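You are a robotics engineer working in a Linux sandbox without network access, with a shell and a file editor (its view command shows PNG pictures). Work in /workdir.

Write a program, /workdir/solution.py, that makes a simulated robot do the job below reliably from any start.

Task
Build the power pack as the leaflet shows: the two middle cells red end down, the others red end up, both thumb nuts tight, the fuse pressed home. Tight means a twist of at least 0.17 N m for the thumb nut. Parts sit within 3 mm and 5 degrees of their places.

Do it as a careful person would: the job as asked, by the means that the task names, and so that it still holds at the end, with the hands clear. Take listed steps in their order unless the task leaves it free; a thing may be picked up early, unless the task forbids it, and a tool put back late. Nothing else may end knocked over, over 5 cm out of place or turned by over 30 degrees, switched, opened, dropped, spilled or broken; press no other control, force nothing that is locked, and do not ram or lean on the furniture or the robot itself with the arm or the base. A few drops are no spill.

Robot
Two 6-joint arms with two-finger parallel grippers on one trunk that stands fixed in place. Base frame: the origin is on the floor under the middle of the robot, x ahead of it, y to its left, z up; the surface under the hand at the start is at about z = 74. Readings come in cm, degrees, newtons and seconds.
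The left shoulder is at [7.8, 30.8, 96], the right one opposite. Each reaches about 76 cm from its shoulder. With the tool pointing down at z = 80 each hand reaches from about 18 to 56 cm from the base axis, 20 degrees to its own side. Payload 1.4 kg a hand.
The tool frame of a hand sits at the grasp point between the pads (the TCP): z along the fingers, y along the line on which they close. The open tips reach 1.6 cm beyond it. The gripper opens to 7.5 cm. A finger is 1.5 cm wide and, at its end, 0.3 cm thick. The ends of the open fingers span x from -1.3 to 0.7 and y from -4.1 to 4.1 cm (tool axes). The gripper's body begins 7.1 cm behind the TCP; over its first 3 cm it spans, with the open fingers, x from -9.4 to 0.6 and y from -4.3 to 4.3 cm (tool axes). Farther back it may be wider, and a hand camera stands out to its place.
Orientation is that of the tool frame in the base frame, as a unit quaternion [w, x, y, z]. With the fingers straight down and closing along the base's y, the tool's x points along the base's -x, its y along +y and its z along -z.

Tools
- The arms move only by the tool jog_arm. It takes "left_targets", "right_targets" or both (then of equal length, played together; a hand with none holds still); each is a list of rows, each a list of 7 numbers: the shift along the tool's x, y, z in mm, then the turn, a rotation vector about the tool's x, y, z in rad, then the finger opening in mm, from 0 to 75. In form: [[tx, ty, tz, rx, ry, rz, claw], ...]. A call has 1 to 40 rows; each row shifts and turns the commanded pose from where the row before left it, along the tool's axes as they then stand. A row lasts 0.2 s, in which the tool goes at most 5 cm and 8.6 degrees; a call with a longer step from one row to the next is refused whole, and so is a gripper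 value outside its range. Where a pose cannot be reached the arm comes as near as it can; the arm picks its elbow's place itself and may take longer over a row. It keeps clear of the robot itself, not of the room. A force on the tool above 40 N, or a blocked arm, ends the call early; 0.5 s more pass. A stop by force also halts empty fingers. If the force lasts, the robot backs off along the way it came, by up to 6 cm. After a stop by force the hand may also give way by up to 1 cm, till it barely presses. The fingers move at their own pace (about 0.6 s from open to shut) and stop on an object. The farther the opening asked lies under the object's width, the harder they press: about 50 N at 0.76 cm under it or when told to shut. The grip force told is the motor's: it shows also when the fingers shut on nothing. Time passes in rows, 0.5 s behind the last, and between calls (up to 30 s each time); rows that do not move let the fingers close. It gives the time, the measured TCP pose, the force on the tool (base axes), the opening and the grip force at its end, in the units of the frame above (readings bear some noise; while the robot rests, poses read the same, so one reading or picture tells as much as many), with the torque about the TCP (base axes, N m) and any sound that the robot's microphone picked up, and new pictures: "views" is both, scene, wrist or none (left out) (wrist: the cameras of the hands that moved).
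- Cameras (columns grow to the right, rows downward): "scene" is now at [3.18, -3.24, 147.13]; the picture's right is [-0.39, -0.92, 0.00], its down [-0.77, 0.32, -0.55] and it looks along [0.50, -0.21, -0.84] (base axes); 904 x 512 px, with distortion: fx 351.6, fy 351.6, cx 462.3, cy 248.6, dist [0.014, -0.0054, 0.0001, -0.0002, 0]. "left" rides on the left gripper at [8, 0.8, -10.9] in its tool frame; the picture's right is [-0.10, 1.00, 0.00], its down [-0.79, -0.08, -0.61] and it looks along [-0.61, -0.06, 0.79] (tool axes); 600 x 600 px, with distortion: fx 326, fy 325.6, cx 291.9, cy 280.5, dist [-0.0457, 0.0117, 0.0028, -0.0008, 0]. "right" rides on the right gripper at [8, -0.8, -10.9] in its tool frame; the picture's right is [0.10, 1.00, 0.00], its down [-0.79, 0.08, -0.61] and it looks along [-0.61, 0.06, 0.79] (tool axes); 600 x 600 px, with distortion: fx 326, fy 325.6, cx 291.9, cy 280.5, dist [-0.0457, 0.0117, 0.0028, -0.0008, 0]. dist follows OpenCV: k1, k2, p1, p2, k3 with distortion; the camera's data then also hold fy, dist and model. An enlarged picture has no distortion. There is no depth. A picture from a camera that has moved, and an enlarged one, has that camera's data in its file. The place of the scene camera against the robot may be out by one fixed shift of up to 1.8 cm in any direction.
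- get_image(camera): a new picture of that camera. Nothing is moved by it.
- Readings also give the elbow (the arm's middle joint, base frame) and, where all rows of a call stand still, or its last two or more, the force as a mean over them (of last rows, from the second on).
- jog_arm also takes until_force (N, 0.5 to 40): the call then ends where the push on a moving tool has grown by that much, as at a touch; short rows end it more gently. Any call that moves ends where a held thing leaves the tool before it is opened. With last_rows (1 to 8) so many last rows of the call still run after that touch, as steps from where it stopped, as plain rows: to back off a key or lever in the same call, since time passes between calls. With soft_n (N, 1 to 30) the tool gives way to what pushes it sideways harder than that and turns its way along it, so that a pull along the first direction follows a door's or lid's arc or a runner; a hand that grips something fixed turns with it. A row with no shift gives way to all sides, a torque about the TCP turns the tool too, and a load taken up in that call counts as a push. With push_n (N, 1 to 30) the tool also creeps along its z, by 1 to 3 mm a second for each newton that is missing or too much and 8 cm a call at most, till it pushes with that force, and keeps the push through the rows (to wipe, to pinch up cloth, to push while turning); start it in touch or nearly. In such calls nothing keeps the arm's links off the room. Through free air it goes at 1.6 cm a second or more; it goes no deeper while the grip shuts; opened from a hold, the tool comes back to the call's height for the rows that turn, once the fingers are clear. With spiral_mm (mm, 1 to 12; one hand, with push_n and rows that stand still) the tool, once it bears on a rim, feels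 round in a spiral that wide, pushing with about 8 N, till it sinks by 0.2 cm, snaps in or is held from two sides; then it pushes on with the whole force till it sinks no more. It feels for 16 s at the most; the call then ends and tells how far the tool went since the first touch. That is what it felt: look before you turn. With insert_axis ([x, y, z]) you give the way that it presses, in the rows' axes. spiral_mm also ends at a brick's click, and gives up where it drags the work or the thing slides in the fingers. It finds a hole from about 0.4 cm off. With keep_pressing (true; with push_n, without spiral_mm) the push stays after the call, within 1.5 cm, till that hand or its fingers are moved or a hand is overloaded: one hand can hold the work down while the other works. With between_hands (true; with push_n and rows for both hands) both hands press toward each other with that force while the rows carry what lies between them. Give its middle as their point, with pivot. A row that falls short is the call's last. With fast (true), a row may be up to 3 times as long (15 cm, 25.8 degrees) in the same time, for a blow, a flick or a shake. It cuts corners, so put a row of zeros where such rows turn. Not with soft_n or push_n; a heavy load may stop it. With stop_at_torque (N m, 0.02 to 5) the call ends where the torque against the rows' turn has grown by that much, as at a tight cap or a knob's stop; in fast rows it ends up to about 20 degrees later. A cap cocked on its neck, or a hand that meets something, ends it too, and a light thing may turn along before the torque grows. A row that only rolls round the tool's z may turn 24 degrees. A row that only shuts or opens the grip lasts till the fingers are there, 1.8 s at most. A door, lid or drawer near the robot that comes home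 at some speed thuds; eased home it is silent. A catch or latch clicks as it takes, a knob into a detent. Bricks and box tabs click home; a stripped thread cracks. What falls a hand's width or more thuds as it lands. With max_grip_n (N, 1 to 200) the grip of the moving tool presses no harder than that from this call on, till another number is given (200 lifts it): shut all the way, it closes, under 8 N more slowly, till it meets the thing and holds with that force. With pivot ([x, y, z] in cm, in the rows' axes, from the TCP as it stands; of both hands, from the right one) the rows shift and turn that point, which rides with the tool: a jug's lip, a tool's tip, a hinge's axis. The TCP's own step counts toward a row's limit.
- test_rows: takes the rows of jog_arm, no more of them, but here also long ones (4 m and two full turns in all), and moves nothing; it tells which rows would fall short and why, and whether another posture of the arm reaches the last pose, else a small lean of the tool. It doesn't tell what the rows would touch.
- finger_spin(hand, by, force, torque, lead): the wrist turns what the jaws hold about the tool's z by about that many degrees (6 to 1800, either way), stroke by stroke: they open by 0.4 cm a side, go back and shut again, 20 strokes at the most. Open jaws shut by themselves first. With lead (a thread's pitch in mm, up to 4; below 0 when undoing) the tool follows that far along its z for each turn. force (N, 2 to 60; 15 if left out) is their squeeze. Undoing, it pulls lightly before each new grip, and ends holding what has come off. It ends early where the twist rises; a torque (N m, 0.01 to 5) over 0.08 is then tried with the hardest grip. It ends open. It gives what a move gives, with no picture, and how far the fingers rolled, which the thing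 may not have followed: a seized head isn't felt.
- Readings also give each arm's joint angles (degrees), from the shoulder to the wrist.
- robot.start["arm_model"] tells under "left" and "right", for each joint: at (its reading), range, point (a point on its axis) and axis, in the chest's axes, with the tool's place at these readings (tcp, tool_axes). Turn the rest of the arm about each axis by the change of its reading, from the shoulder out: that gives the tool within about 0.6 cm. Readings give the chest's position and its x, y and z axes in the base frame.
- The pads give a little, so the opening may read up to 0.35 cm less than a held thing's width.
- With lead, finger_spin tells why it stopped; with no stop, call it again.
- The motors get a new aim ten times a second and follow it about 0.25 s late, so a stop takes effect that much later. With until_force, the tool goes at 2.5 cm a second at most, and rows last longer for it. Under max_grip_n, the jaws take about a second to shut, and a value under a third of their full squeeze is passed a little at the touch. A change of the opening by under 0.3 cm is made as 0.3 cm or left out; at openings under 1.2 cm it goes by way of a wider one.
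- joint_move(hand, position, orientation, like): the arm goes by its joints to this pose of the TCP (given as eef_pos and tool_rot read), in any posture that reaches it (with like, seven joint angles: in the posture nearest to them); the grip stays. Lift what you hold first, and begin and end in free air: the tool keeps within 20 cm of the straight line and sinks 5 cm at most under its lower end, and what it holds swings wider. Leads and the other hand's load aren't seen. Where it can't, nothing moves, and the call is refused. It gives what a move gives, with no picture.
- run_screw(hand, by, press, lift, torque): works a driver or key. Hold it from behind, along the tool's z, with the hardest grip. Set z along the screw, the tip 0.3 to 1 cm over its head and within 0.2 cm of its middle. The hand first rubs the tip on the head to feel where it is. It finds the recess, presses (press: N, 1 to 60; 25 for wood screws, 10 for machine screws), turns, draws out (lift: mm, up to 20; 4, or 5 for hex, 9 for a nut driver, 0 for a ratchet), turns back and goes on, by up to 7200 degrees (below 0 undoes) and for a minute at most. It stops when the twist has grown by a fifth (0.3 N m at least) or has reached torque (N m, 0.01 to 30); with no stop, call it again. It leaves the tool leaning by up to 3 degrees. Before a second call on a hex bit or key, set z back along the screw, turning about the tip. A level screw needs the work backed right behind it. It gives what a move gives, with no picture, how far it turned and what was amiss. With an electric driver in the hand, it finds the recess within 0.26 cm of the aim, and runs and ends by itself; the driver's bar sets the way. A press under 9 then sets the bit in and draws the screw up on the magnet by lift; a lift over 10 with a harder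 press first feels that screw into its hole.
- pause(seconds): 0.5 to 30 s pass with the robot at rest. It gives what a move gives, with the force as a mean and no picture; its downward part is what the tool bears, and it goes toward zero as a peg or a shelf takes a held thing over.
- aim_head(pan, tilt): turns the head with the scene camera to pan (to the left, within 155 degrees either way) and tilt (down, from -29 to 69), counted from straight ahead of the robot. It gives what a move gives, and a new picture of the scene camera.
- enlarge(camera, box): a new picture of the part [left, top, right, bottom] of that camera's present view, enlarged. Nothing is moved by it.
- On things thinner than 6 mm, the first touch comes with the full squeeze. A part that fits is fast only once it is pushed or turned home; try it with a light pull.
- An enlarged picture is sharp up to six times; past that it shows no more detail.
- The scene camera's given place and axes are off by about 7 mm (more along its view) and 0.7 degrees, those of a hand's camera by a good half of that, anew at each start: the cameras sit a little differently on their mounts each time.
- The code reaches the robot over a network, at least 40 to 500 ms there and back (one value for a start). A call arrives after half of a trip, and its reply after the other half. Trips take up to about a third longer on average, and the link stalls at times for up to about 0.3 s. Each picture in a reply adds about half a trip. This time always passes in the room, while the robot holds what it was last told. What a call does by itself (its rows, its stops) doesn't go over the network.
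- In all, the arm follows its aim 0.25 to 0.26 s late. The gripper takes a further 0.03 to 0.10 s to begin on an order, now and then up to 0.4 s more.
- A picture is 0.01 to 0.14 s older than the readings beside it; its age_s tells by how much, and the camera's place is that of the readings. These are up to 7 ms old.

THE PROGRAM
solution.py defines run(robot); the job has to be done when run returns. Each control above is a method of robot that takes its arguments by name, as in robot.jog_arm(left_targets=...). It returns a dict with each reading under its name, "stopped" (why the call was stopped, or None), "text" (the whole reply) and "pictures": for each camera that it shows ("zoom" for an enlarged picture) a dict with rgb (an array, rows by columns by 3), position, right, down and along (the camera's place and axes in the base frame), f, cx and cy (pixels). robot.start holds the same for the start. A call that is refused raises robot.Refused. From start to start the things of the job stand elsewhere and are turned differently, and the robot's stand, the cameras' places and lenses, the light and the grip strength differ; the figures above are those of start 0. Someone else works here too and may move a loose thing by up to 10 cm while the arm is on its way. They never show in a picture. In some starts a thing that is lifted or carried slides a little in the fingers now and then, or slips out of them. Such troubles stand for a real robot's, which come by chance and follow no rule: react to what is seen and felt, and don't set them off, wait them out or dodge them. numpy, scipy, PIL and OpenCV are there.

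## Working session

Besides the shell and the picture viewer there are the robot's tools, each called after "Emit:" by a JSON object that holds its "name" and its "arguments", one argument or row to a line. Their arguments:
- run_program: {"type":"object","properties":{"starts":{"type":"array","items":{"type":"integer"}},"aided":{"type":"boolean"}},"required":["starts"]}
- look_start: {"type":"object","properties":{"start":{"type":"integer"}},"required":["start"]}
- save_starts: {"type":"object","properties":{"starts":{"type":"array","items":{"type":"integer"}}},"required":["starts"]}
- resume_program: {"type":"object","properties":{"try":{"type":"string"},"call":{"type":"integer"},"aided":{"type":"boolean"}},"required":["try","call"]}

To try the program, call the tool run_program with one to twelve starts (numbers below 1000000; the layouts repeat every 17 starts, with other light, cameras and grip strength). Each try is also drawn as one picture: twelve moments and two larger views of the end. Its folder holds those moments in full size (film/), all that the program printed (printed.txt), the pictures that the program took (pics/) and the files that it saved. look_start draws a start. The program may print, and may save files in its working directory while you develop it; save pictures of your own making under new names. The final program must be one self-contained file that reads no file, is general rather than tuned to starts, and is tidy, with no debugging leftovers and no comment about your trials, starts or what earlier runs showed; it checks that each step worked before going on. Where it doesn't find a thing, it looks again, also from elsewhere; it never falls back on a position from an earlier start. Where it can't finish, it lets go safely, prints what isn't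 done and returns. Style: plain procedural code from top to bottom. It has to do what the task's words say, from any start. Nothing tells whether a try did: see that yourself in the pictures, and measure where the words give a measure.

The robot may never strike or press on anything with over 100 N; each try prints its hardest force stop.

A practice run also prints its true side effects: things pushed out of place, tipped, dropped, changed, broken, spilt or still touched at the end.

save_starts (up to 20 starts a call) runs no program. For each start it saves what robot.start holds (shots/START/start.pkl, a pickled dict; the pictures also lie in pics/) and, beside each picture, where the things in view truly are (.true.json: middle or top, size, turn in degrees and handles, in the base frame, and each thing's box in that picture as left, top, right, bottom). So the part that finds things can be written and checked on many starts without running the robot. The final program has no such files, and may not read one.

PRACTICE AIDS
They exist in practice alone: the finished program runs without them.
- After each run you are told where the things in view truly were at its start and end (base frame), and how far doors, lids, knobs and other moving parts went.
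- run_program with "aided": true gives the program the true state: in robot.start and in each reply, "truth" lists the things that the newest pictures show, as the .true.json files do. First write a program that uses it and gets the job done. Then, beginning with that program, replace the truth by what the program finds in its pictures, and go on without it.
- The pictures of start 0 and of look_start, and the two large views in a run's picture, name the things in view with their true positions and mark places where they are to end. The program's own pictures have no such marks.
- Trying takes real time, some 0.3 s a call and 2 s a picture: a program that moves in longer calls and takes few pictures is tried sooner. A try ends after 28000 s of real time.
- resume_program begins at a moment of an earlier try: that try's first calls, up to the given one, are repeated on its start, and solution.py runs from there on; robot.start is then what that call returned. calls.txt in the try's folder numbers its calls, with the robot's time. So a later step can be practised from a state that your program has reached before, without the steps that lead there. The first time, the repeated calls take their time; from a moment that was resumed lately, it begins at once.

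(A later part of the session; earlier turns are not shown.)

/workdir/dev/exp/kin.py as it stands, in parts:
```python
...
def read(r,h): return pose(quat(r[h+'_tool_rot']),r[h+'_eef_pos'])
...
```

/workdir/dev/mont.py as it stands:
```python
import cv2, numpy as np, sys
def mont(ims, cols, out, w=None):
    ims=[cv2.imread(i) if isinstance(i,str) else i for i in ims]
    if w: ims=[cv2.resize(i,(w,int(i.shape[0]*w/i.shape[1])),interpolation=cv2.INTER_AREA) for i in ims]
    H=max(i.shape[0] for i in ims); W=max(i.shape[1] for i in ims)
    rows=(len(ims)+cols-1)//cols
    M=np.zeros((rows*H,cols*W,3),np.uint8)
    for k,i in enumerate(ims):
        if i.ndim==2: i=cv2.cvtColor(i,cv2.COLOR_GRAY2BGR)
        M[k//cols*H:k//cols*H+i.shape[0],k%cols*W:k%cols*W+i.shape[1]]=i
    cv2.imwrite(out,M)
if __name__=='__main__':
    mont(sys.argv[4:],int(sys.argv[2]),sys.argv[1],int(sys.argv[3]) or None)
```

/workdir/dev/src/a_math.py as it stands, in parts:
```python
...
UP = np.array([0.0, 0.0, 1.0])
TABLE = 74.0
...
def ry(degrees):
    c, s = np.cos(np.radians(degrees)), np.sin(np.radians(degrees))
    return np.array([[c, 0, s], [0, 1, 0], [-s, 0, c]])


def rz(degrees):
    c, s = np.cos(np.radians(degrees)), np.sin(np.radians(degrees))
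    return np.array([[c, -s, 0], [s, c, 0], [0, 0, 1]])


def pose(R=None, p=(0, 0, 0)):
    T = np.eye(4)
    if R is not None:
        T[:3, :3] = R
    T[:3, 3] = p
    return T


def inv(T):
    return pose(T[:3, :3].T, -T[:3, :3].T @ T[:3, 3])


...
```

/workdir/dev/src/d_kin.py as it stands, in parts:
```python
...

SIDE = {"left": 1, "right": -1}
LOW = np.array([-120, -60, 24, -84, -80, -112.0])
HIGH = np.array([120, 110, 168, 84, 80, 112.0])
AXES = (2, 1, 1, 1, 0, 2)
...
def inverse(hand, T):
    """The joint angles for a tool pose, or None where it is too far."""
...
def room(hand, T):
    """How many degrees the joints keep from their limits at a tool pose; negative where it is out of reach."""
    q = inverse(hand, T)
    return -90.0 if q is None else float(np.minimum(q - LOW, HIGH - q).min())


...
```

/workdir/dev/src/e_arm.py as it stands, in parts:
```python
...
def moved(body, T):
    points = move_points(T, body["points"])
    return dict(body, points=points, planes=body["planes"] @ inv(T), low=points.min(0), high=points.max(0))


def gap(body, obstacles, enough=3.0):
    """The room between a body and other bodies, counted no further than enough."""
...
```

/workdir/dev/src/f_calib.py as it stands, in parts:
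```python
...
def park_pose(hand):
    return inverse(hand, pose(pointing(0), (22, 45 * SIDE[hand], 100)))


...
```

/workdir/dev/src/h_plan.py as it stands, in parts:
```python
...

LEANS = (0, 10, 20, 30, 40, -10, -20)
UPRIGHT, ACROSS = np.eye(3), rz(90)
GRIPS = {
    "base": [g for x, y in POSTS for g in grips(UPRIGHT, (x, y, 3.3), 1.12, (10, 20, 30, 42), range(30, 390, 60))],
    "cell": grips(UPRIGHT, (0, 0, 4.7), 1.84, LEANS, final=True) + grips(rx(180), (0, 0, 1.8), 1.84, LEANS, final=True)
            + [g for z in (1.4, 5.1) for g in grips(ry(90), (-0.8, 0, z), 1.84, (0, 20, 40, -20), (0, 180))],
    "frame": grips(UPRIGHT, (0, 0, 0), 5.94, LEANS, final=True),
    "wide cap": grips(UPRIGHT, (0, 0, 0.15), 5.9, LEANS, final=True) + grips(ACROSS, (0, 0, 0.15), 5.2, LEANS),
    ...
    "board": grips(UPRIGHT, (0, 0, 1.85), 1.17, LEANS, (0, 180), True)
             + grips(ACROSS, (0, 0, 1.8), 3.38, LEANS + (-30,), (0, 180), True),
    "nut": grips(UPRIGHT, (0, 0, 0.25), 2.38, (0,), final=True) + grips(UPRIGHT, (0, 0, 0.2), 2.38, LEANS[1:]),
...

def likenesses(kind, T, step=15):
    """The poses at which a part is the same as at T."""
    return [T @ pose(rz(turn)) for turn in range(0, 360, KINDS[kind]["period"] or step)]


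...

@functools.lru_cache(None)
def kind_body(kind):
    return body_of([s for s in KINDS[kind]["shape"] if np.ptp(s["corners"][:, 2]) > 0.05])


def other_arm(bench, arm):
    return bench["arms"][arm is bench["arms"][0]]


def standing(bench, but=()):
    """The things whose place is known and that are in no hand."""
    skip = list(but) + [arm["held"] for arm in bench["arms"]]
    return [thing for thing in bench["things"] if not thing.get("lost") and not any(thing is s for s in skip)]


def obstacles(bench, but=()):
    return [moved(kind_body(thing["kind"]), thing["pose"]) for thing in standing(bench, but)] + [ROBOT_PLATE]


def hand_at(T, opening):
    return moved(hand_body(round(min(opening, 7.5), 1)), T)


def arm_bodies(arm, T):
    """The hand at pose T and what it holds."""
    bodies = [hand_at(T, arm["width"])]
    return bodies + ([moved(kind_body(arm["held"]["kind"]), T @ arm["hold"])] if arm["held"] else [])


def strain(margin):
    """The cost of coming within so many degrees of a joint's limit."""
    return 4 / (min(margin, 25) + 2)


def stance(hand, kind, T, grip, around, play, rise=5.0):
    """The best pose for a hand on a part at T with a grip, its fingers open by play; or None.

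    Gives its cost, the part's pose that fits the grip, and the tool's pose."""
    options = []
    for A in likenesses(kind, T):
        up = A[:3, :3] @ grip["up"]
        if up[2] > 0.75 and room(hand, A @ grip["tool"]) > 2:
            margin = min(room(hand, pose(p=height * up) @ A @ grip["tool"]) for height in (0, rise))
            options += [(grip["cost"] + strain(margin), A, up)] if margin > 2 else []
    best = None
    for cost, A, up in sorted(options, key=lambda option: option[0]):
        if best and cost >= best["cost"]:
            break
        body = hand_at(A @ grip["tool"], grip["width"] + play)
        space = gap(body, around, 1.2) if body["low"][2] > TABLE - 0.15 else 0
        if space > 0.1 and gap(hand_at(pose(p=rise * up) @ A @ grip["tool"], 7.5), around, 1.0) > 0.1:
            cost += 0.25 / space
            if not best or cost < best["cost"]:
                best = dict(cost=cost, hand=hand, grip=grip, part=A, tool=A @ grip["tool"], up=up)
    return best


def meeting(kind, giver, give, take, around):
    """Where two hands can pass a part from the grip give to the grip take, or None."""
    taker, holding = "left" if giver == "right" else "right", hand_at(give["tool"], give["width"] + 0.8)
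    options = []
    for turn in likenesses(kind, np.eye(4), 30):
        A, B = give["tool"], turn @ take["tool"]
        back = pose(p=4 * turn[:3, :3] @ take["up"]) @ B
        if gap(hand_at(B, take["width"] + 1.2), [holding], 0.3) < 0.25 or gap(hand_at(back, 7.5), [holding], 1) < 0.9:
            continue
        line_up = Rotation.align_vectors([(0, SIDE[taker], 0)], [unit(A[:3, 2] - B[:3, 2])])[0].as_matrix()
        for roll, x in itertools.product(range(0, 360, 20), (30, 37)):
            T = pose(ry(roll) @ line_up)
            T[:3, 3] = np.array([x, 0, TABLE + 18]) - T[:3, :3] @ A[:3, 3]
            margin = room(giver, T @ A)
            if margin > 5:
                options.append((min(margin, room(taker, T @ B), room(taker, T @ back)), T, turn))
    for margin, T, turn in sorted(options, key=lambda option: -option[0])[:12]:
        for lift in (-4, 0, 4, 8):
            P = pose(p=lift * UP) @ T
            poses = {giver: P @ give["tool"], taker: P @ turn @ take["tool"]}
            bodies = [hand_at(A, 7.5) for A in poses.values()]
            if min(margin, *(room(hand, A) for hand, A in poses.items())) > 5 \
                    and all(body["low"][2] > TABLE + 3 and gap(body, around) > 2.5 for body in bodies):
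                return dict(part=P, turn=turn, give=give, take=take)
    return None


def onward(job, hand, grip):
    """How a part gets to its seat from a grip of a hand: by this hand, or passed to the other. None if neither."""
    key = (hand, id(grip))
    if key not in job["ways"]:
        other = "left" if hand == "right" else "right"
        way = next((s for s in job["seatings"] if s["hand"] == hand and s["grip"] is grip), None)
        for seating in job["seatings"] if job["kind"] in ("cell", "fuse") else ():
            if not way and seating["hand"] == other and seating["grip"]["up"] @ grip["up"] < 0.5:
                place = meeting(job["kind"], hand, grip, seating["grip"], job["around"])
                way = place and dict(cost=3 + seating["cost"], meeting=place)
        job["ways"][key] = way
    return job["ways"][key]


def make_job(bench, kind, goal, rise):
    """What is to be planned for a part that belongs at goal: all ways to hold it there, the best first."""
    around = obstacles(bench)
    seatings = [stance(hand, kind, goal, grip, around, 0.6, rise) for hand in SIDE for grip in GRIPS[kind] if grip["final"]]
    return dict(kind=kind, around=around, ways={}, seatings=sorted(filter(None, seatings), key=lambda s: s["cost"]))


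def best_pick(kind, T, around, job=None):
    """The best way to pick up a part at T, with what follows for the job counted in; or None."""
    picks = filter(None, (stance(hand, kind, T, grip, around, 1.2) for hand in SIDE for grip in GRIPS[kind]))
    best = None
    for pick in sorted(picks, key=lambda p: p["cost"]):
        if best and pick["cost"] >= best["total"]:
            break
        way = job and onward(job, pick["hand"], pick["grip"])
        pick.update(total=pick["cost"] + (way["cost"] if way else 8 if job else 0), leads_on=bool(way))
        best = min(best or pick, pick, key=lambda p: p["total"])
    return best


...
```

```bash
cd /workdir/dev; cat > an19.py <<'E'
from lib import *
Bs=pickle.load(open('benches.pkl','rb'))
th,table,bare=Bs['012_start26']
arms=[dict(hand=h,q=park_pose(h),held=None,width=7.5) for h in ('right','left')]
bench=dict(arms=arms,things=th,bare=bare,table=table,reserved=np.zeros_like(bare))
for t in th:
    if t['kind']=='frame':
        print(t['pose']); around=obstacles(bench,[t])
        for g in GRIPS['frame'][:2]:
            for A in likenesses('frame',t['pose']):
                for h in SIDE:
                    T=A@g['tool']; b=hand_at(T,g['width']+1.2); b2=hand_at(pose(p=5*UP)@T,7.5)
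                    print(g['lean'],h,inverse(h,T),room(h,T),b['low'][2],[(k,round(gap(b,[o]),1),round(gap(b2,[o]),1)) for k,o in enumerate(around) if min(gap(b,[o]),gap(b2,[o]))<1])
for give in GRIPS['fuse'][:16]:
    out=[]
    for take in GRIPS['fuse'][16:]:
        for turn in likenesses('fuse',np.eye(4)):
            B=turn@take['tool']; holding=hand_at(give['tool'],give['width']+.8)
            out.append(round(gap(hand_at(B,take['width']+1.2),[holding],2),2))
    print(give['lean'],give['tool'][:3,2],give['tool'][:3,3],out)
E
python3 an19.py
```

```text
[[ 0.02 -1.   -0.01 22.99]
 [ 1.    0.02 -0.   18.64]
 [ 0.   -0.01  1.   74.12]
 [ 0.    0.    0.    1.  ]]
0 left [ -22.36   10.02  156.1    13.54   -0.19 -111.13] 0.8658766641640341 74.09695837079052 [(16, 1.4, -0.0)]
0 right None -90.0 74.09695837079052 [(16, 1.4, -0.0)]
0 left [-43.24  17.38 145.08  17.29  -0.3   47.98] 22.923367235034107 74.09715765217749 [(16, 1.2, -0.2)]
0 right [ 69.23  57.72  70.53  51.57   0.35 160.46] -48.455558800190346 74.09715765217749 [(16, 1.2, -0.2)]
10 left [ -30.98   11.64  151.16   21.89   -8.91 -120.15] -8.15248527959939 74.14476808425609 [(16, 0.8, -0.1)]
10 right [ 71.29  69.36  46.21  54.72  -2.64 -17.3 ] 22.208591368475204 74.14476808425609 [(16, 0.8, -0.1)]
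10 left [-36.84  11.6  151.31  10.95   7.84  54.  ] 16.69180684102733 74.14540022166295 [(16, 0.7, -0.2)]
10 right [ 70.44  69.73  45.46  74.14   3.48 161.98] -49.98330807168102 74.14540022166295 [(16, 0.7, -0.2)]
0 [ 0. -1. -0.] [-0.    1.05  2.  ] [0.46, 0.46, 0.79, 0.79, 0.87, 0.87]
10 [ 0.   -0.98 -0.17] [-0.    1.14  2.21] [0.44, 0.44, 0.63, 0.63, 0.77, 0.77]
20 [ 0.   -0.94 -0.34] [-0.    1.18  2.41] [0.27, 0.27, 0.59, 0.59, 0.68, 0.68]
30 [ 0.   -0.87 -0.5 ] [-0.    1.17  2.6 ] [0.05, 0.05, -0.14, -0.14, -0.59, -0.59]
40 [ 0.   -0.77 -0.64] [-0.    1.12  2.77] [-2.07, -2.07, -2.26, -2.26, -2.26, -2.26]
-10 [-0.   -0.98  0.17] [0.   1.11 1.79] [0.64, 0.64, 0.91, 0.91, 0.87, 0.87]
-20 [-0.   -0.94  0.34] [0.   1.11 1.59] [0.76, 0.76, 0.92, 0.92, 0.89, 0.89]
-30 [-0.   -0.87  0.5 ] [0.   1.07 1.4 ] [0.71, 0.71, 0.92, 0.92, 0.95, 0.95]
0 [-0. -1.  0.] [0.   1.05 2.  ] [-0.14, -0.14, 0.21, 0.21, 0.3, 0.3]
10 [-0.   -0.98  0.17] [0.   1.14 1.79] [0.09, 0.09, 0.36, 0.36, 0.56, 0.56]
20 [-0.   -0.94  0.34] [0.   1.18 1.59] [0.33, 0.33, 0.63, 0.63, 0.68, 0.68]
30 [-0.   -0.87  0.5 ] [0.   1.17 1.4 ] [0.46, 0.46, 0.67, 0.67, 0.87, 0.87]
40 [-0.   -0.77  0.64] [0.   1.12 1.23] [0.59, 0.59, 0.92, 0.92, 0.87, 0.87]
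-10 [ 0.   -0.98 -0.17] [-0.    1.11  2.21] [-0.29, -0.29, -0.09, -0.09, -0.11, -0.11]
-20 [ 0.   -0.94 -0.34] [-0.    1.11  2.41] [-1.02, -1.02, -1.3, -1.3, -1.61, -1.61]
-30 [ 0.   -0.87 -0.5 ] [-0.    1.07  2.6 ] [-1.96, -1.96, -1.99, -1.99, -1.99, -1.99]
```

```bash
cd /workdir/dev; cat > an20.py <<'E'
from lib import *
rng=np.random.default_rng(0)
Rs=Rotation.random(1500,random_state=0).as_matrix()
for give in [GRIPS['fuse'][k] for k in (0,2,4,6,8,10,5,9,11,12,13)]:
  for take in GRIPS['fuse'][16:]:
    out=[]
    for turn in likenesses('fuse',np.eye(4)):
        A=give['tool']; B=turn@take['tool']; holding=hand_at(A,give['width']+.8)
        back = pose(p=4 * turn[:3, :3] @ take["up"]) @ B
        g1=gap(hand_at(B,take['width']+1.2),[holding],2); g2=gap(hand_at(back,7.5),[holding],2); g3=gap(hand_at(back,3),[holding],2)
        best=(-99,)
        if g1>.25 and take['lean']==10:
          for R in Rs:
            T=pose(R,(32,0,90)); m=room('right',T@A)
            if m>best[0]:
                m=min(m,room('left',T@B))
                if m>best[0]: best=(round(m),(R@A[:3,2]).round(1),(R@B[:3,2]).round(1),inverse('right',T@A).round(),inverse('left',T@B).round())
        out.append((round(g1,1),round(g2,1),round(g3,1),best))
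    if take['lean']==10: print(give['lean'],give['tool'][:3,2].round(1),take['lean'],*out,sep='  ')
E
python3 an20.py | sed 's/array//g'
```

```text
Traceback (most recent call last):
  File "/workdir/dev/an20.py", line 17, in <module>
    if m>best[0]: best=(round(m),(R@A[:3,2]).round(1),(R@B[:3,2]).round(1),inverse('right',T@A).round(),inverse('left',T@B).round())
                                                                                                        ^^^^^^^^^^^^^^^^^^^^^^^^^
AttributeError: 'NoneType' object has no attribute 'round'
```

```bash
cd /workdir/dev; sed -i 's/best=(-99,)/best=(-89,)/' an20.py; python3 an20.py | sed 's/array//g'
```

```text
0  [ 0. -1. -0.]  10  (0.8, 2, 2, (27, ([-0.4,  0.7, -0.6]), ([ 0.6, -0.3, -0.8]), ([ 26.,  34.,  97.,  54., -53.,  57.]), ([-67.,   0., 133.,  12., -22.,  85.])))  (0.8, 2, 2, (25, ([-0.2,  0.7, -0.6]), ([ 0.8, -0.3, -0.6]), ([ 27.,  24., 111.,  34., -49.,  73.]), ([-59.,  -8., 143.,  -2., -32., -78.])))
20  [ 0.  -0.9 -0.3]  10  (0.6, -0.4, 1.2, (31, ([-0.2,  0.6, -0.7]), ([ 0.8, -0. , -0.6]), ([ 29.,  21., 107.,  39., -40.,  46.]), ([-76.,  20., 116.,  27., -49.,  62.])))  (0.6, -0.4, 1.2, (32, ([ 0. ,  0.7, -0.7]), ([ 0.8, -0.1, -0.5]), ([ 29.,  11., 127.,  14., -39.,  79.]), ([-66.,  -0., 133.,  10., -47., -80.])))
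40  [ 0.  -0.8 -0.6]  10  (-2.3, -2.0, -2.0, (-89,))  (-2.3, -2.0, -2.0, (-89,))
-20  [-0.  -0.9  0.3]  10  (0.9, 2, 2, (14, ([-0.5,  0.7, -0.5]), ([ 0.6, -0.5, -0.6]), ([ 26.,  45.,  85.,  70., -58.,  49.]), ([-64.,  -6., 146.,  -9., -16.,  88.])))  (0.9, 2, 2, (18, ([-0.4,  0.7, -0.6]), ([ 0.5, -0.7, -0.6]), ([ 26.,  31., 105.,  46., -54.,  93.]), ([-33.,  -5., 150., -18.,  19., -75.])))
0  [-0. -1.  0.]  10  (0.2, 0.8, 1.4, (-89,))  (0.2, 0.8, 1.4, (-89,))
20  [-0.  -0.9  0.3]  10  (0.6, 1.5, 2, (11, ([-0.5,  0.6, -0.6]), ([ 0.3, -0.8, -0.5]), ([ 35.,  29.,  88.,  64., -51., -86.]), ([-44., -10., 157., -25.,  23.,  94.])))  (0.6, 1.5, 2, (33, ([ 0.1,  0.9, -0.5]), ([-0.2, -0.7, -0.7]), ([ 34.,   7., 130.,  -7., -42., -14.]), ([-25.,  24., 104.,  39.,  47., -28.])))
-10  [-0.  -1.   0.2]  10  (0.9, 2, 2, (22, ([-0.4,  0.6, -0.6]), ([ 0.6, -0.5, -0.6]), ([ 27.,  37.,  92.,  60., -50.,  59.]), ([-64.,  -6., 146.,  -9., -16.,  88.])))  (0.9, 2, 2, (21, ([-0.3,  0.8, -0.5]), ([ 0.8, -0.3, -0.5]), ([ 26.,  28., 110.,  33., -56.,  69.]), ([-59.,  -9., 147., -10., -32., -74.])))
10  [-0.  -1.   0.2]  10  (0.4, 1.2, 1.5, (14, ([-0.5,  0.7, -0.5]), ([ 0.1, -0.7, -0.7]), ([ 31.,  33.,  87.,  68., -60., -90.]), ([-43.,  -5., 133.,  16.,  25.,  98.])))  (0.4, 1.2, 1.5, (34, ([ 0.1,  0.9, -0.5]), ([ 0.3, -0.6, -0.7]), ([ 37.,   2., 134.,  -5., -40., -41.]), ([-35.,  -1., 131.,   8.,  19., -44.])))
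30  [-0.  -0.9  0.5]  10  (0.7, 2, 2, (11, ([-0.5,  0.7, -0.5]), ([ 0.3, -0.8, -0.5]), ([ 32.,  31.,  90.,  65., -61., -92.]), ([-44., -10., 157., -25.,  23.,  94.])))  (0.7, 2, 2, (28, ([ 0.2,  0.9, -0.4]), ([-0.3, -0.7, -0.6]), ([ 33.,   6., 140., -27., -41.,  -2.]), ([-24.,  30.,  96.,  48.,  51., -21.])))
40  [-0.  -0.8  0.6]  10  (0.9, 2, 2, (10, ([-0.5,  0.8, -0.3]), ([ 0.3, -0.8, -0.5]), ([  29.,   36.,   89.,   70.,  -70., -102.]), ([-44., -10., 157., -25.,  23.,  94.])))  (0.9, 2, 2, (21, ([-0.2,  0.9, -0.5]), ([ 0.2, -0.9, -0.4]), ([ 31.,  18., 113.,  19., -59., -38.]), ([-21.,  14., 142., -26.,  52., -70.])))
-10  [ 0.  -1.  -0.2]  10  (-0.1, -0.6, 0.5, (-89,))  (-0.1, -0.6, 0.5, (-89,))
```

```bash
cd /workdir/dev; python3 - <<'E'
p='src/h_plan.py'; s=open(p).read()
a=s.index('def meeting('); b=s.index('def onward(')
s=s[:a]+'''@functools.lru_cache(None)
def meetings(kind, giver, give, take):
    """The easiest poses at which a part can pass from one hand's grip to the other's. The grips are told by name."""
    give, take, taker = GRIPS[kind][give], GRIPS[kind][take], OTHER[giver]
    holding, options = hand_at(give["tool"], give["width"] + 0.8), []
    turns = [turn for turn in likenesses(kind, np.eye(4), 30)
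             if all(gap(hand_at(pose(p=back * turn[:3, :3] @ take["up"]) @ turn @ take["tool"], take["width"] + PLAY),
                        [holding], 1) > 0.45 for back in (0, 1.5, 3))]
    for swing, dip, roll in itertools.product((-30, -10, 10, 30), (-10, 0, 10, 25, 40), range(0, 360, 30)):
        A = pose(rz(swing + 90 * SIDE[taker]) @ ry(90 + dip) @ rz(roll), (32, 0, TABLE + 16))
        margin = room(giver, A)
        for turn in turns if margin > 8 else ():
            T = A @ inv(give["tool"])
            options.append((min(margin, room(taker, T @ turn @ take["tool"])), T, turn))
    return sorted((option for option in options if option[0] > 8), key=lambda option: -option[0])[:12]


def meeting(kind, giver, give, take, around):
    """Where two hands can pass a part from the grip give to the grip take, or None."""
    for _, T, turn in meetings(kind, giver, give["name"], take["name"]):
        for lift in (-3, 0, 3, 6, 9):
            P = pose(p=lift * UP) @ T
            back = pose(p=3 * (P @ turn)[:3, :3] @ take["up"])
            poses = [(giver, P @ give["tool"])] + [(OTHER[giver], A @ P @ turn @ take["tool"]) for A in (np.eye(4), back)]
            margin = min(room(hand, A) for hand, A in poses)
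            if margin > 7 and all(body["low"][2] > TABLE + 3 and gap(body, around) > 2.5
                                  for body in (hand_at(A, 5) for _, A in poses)):
                return dict(part=P, turn=turn, take=take, cost=2 * strain(margin))
    return None


'''+s[b:]
a=s.index('def onward('); b=s.index('def make_job(')
s=s[:a]+'''def onward(job, hand, grip):
    """How a part gets to its seat from a grip of a hand: by this hand, or passed to the other. None if neither."""
    key = (hand, grip["name"])
    if key not in job["ways"]:
        way = next((s for s in job["seatings"] if s["hand"] == hand and s["grip"] is grip), None)
        for seating in job["seatings"] if job["kind"] in ("cell", "fuse") else ():
            if not way and seating["hand"] != hand and seating["grip"]["up"] @ grip["up"] < 0.5:
                place = meeting(job["kind"], hand, grip, seating["grip"], job["around"])
                way = place and dict(cost=3 + seating["cost"] + place["cost"], meeting=place)
        job["ways"][key] = way
    return job["ways"][key]


'''+s[b:]
s=s.replace('''def likenesses(''','''for ways in GRIPS.values():
    for number, way in enumerate(ways):
        way["name"] = number
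PLAY = 1.4


def likenesses(''').replace('''}


for ways in GRIPS''','''}
for ways in GRIPS''')
s=s.replace('''def stance(hand, kind, T, grip, around, play, rise=5.0):''','''def stance(hand, kind, T, grip, around, play=PLAY, rise=3.5):''')
s=s.replace('''gap(hand_at(pose(p=rise * up) @ A @ grip["tool"], 7.5), around, 1.0) > 0.1''','''gap(moved(body, pose(p=rise * up)), around, 1.0) > 0.1''')
s=s.replace("grip, around, 1.2) for hand","grip, around) for hand").replace("grip, around, 1.2)\n","grip, around)\n")
s=s.replace('LEANS = (0, 10, 20, 30, 40, -10, -20)','LEANS = (0, 10, 20, 30, 40, -10, -20, -30)').replace('LEANS + (-30,)','LEANS')
open(p,'w').write(s)
p='src/d_kin.py'; s=open(p).read()
s=s.replace('SIDE = {"left": 1, "right": -1}\n','SIDE = {"left": 1, "right": -1}\nOTHER = {"left": "right", "right": "left"}\n')
open(p,'w').write(s)
E
python3 an18.py | grep -v "^[a-z].*\[('" | sed 's/array//'
```

```text
[36.33 -2.23 74.  ]
    [37.82 27.45] left -10 5.1 True 1.8s route 0.0s 36 (-10, ([-28.,  10., 141., -32.,  69.,  58.]))
    [39.21 20.41] left -10 5.1 True 0.7s route 0.0s 33 (-10, ([-28.,  10., 141., -32.,  69.,  58.]))
    [42.81 10.26] left -10 5.1 True 0.7s route 0.0s 25 (-10, ([-28.,  10., 141., -32.,  69.,  58.]))
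    [25.07  0.86] left -10 5.1 True 0.7s route 0.0s 36 (-10, ([-28.,  10., 141., -32.,  69.,  58.]))
    [43.69 14.82] left -10 5.1 True 0.1s route 0.0s 39 (-10, ([-28.,  10., 141., -32.,  69.,  58.]))
    [38.39 15.86] left -10 5.1 True 0.1s route 0.0s 25 (-10, ([-28.,  10., 141., -32.,  69.,  58.]))
    [37.82 27.45] left 0 1.0 True 0.1s route 0.0s 39 False
    [39.21 20.41] left 0 1.0 True 0.1s route 0.0s 21 False
    [42.81 10.26] left 0 1.0 True 0.1s route 0.0s 25 False
    [25.07  0.86] right 10 0.8 True 0.1s route 0.0s 36 False
    [43.69 14.82] left 0 1.0 True 0.1s route 0.0s 33 False
    [38.39 15.86] left 0 1.0 True 0.1s route 0.0s 23 False
    [22.99 18.64] left -20 9.5 False 0.0s route 0.0s 46 None
    [46.72 -5.6 ] right 10 0.8 True 0.0s route 0.0s 32 False
    [ 28.85 -14.81] left 10 1.1 True 0.0s route 0.0s 44 False
    [ 35.15 -39.15] right 10 0.8 True 0.0s route 0.0s 18 False
    [ 30.26 -25.93] right 0 0.8 True 0.1s route 0.0s 18 False
    [20.19  4.18] left -30 12.3 False 0.1s route 0.1s 50 None
    [ 49.33 -23.89] right 10 4.2 True 0.2s route 0.0s 21 (10, ([ 27.,  34.,  92.,  58., -50.,  55.]))
```

```bash
cd /workdir; ls runs/012_start26 runs/012_start26/film; ls runs/012_start26/pics | head -50; ls runs
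```

```text
runs/012_start26:
calls.txt
film
film.png
ov.pkl
pics
printed.txt
solution.py

runs/012_start26/film:
00_0s.png
01_7s.png
02_19s.png
03_38s.png
04_58s.png
05_75s.png
06_96s.png
07_112s.png
08_138s.png
09_154s.png
10_187s.png
11_197s.png
000_left.json
000_left.png
000_right.json
000_right.png
000_scene.json
000_scene.png
004_scene.json
004_scene.png
005_zoom.json
005_zoom.png
006_zoom.json
006_zoom.png
007_zoom.json
007_zoom.png
008_zoom.json
008_zoom.png
009_scene.json
009_scene.png
012_zoom.json
012_zoom.png
015_zoom.json
015_zoom.png
017_zoom.json
017_zoom.png
020_zoom.json
020_zoom.png
022_zoom.json
022_zoom.png
027_zoom.json
027_zoom.png
030_zoom.json
030_zoom.png
032_zoom.json
032_zoom.png
035_zoom.json
035_zoom.png
037_zoom.json
037_zoom.png
043_zoom.json
043_zoom.png
048_zoom.json
048_zoom.png
053_zoom.json
053_zoom.png
058_zoom.json
058_zoom.png
063_zoom.json
063_zoom.png
068_zoom.json
068_zoom.png
002_start0
003_start0
004_start0
005_start0
006_start0
006_start14
007_start3
007_start5
008_start3
009_start3
010_start5
011_start0
011_start1
012_start19
012_start20
012_start21
012_start23
012_start24
012_start26
```

```bash
cd /workdir/dev; python3 - <<'E'
from lib import *
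ims=[cv2.imread('/workdir/runs/012_start26/'+f) for f in ('film/02_19s.png','film/08_138s.png','pics/009_scene.png','pics/000_left.png')]
print([i.shape for i in ims])
mont(ims,2,'a.png',800)
E
```

```text
[(400, 640, 3), (400, 640, 3), (512, 904, 3), (600, 600, 3)]
```

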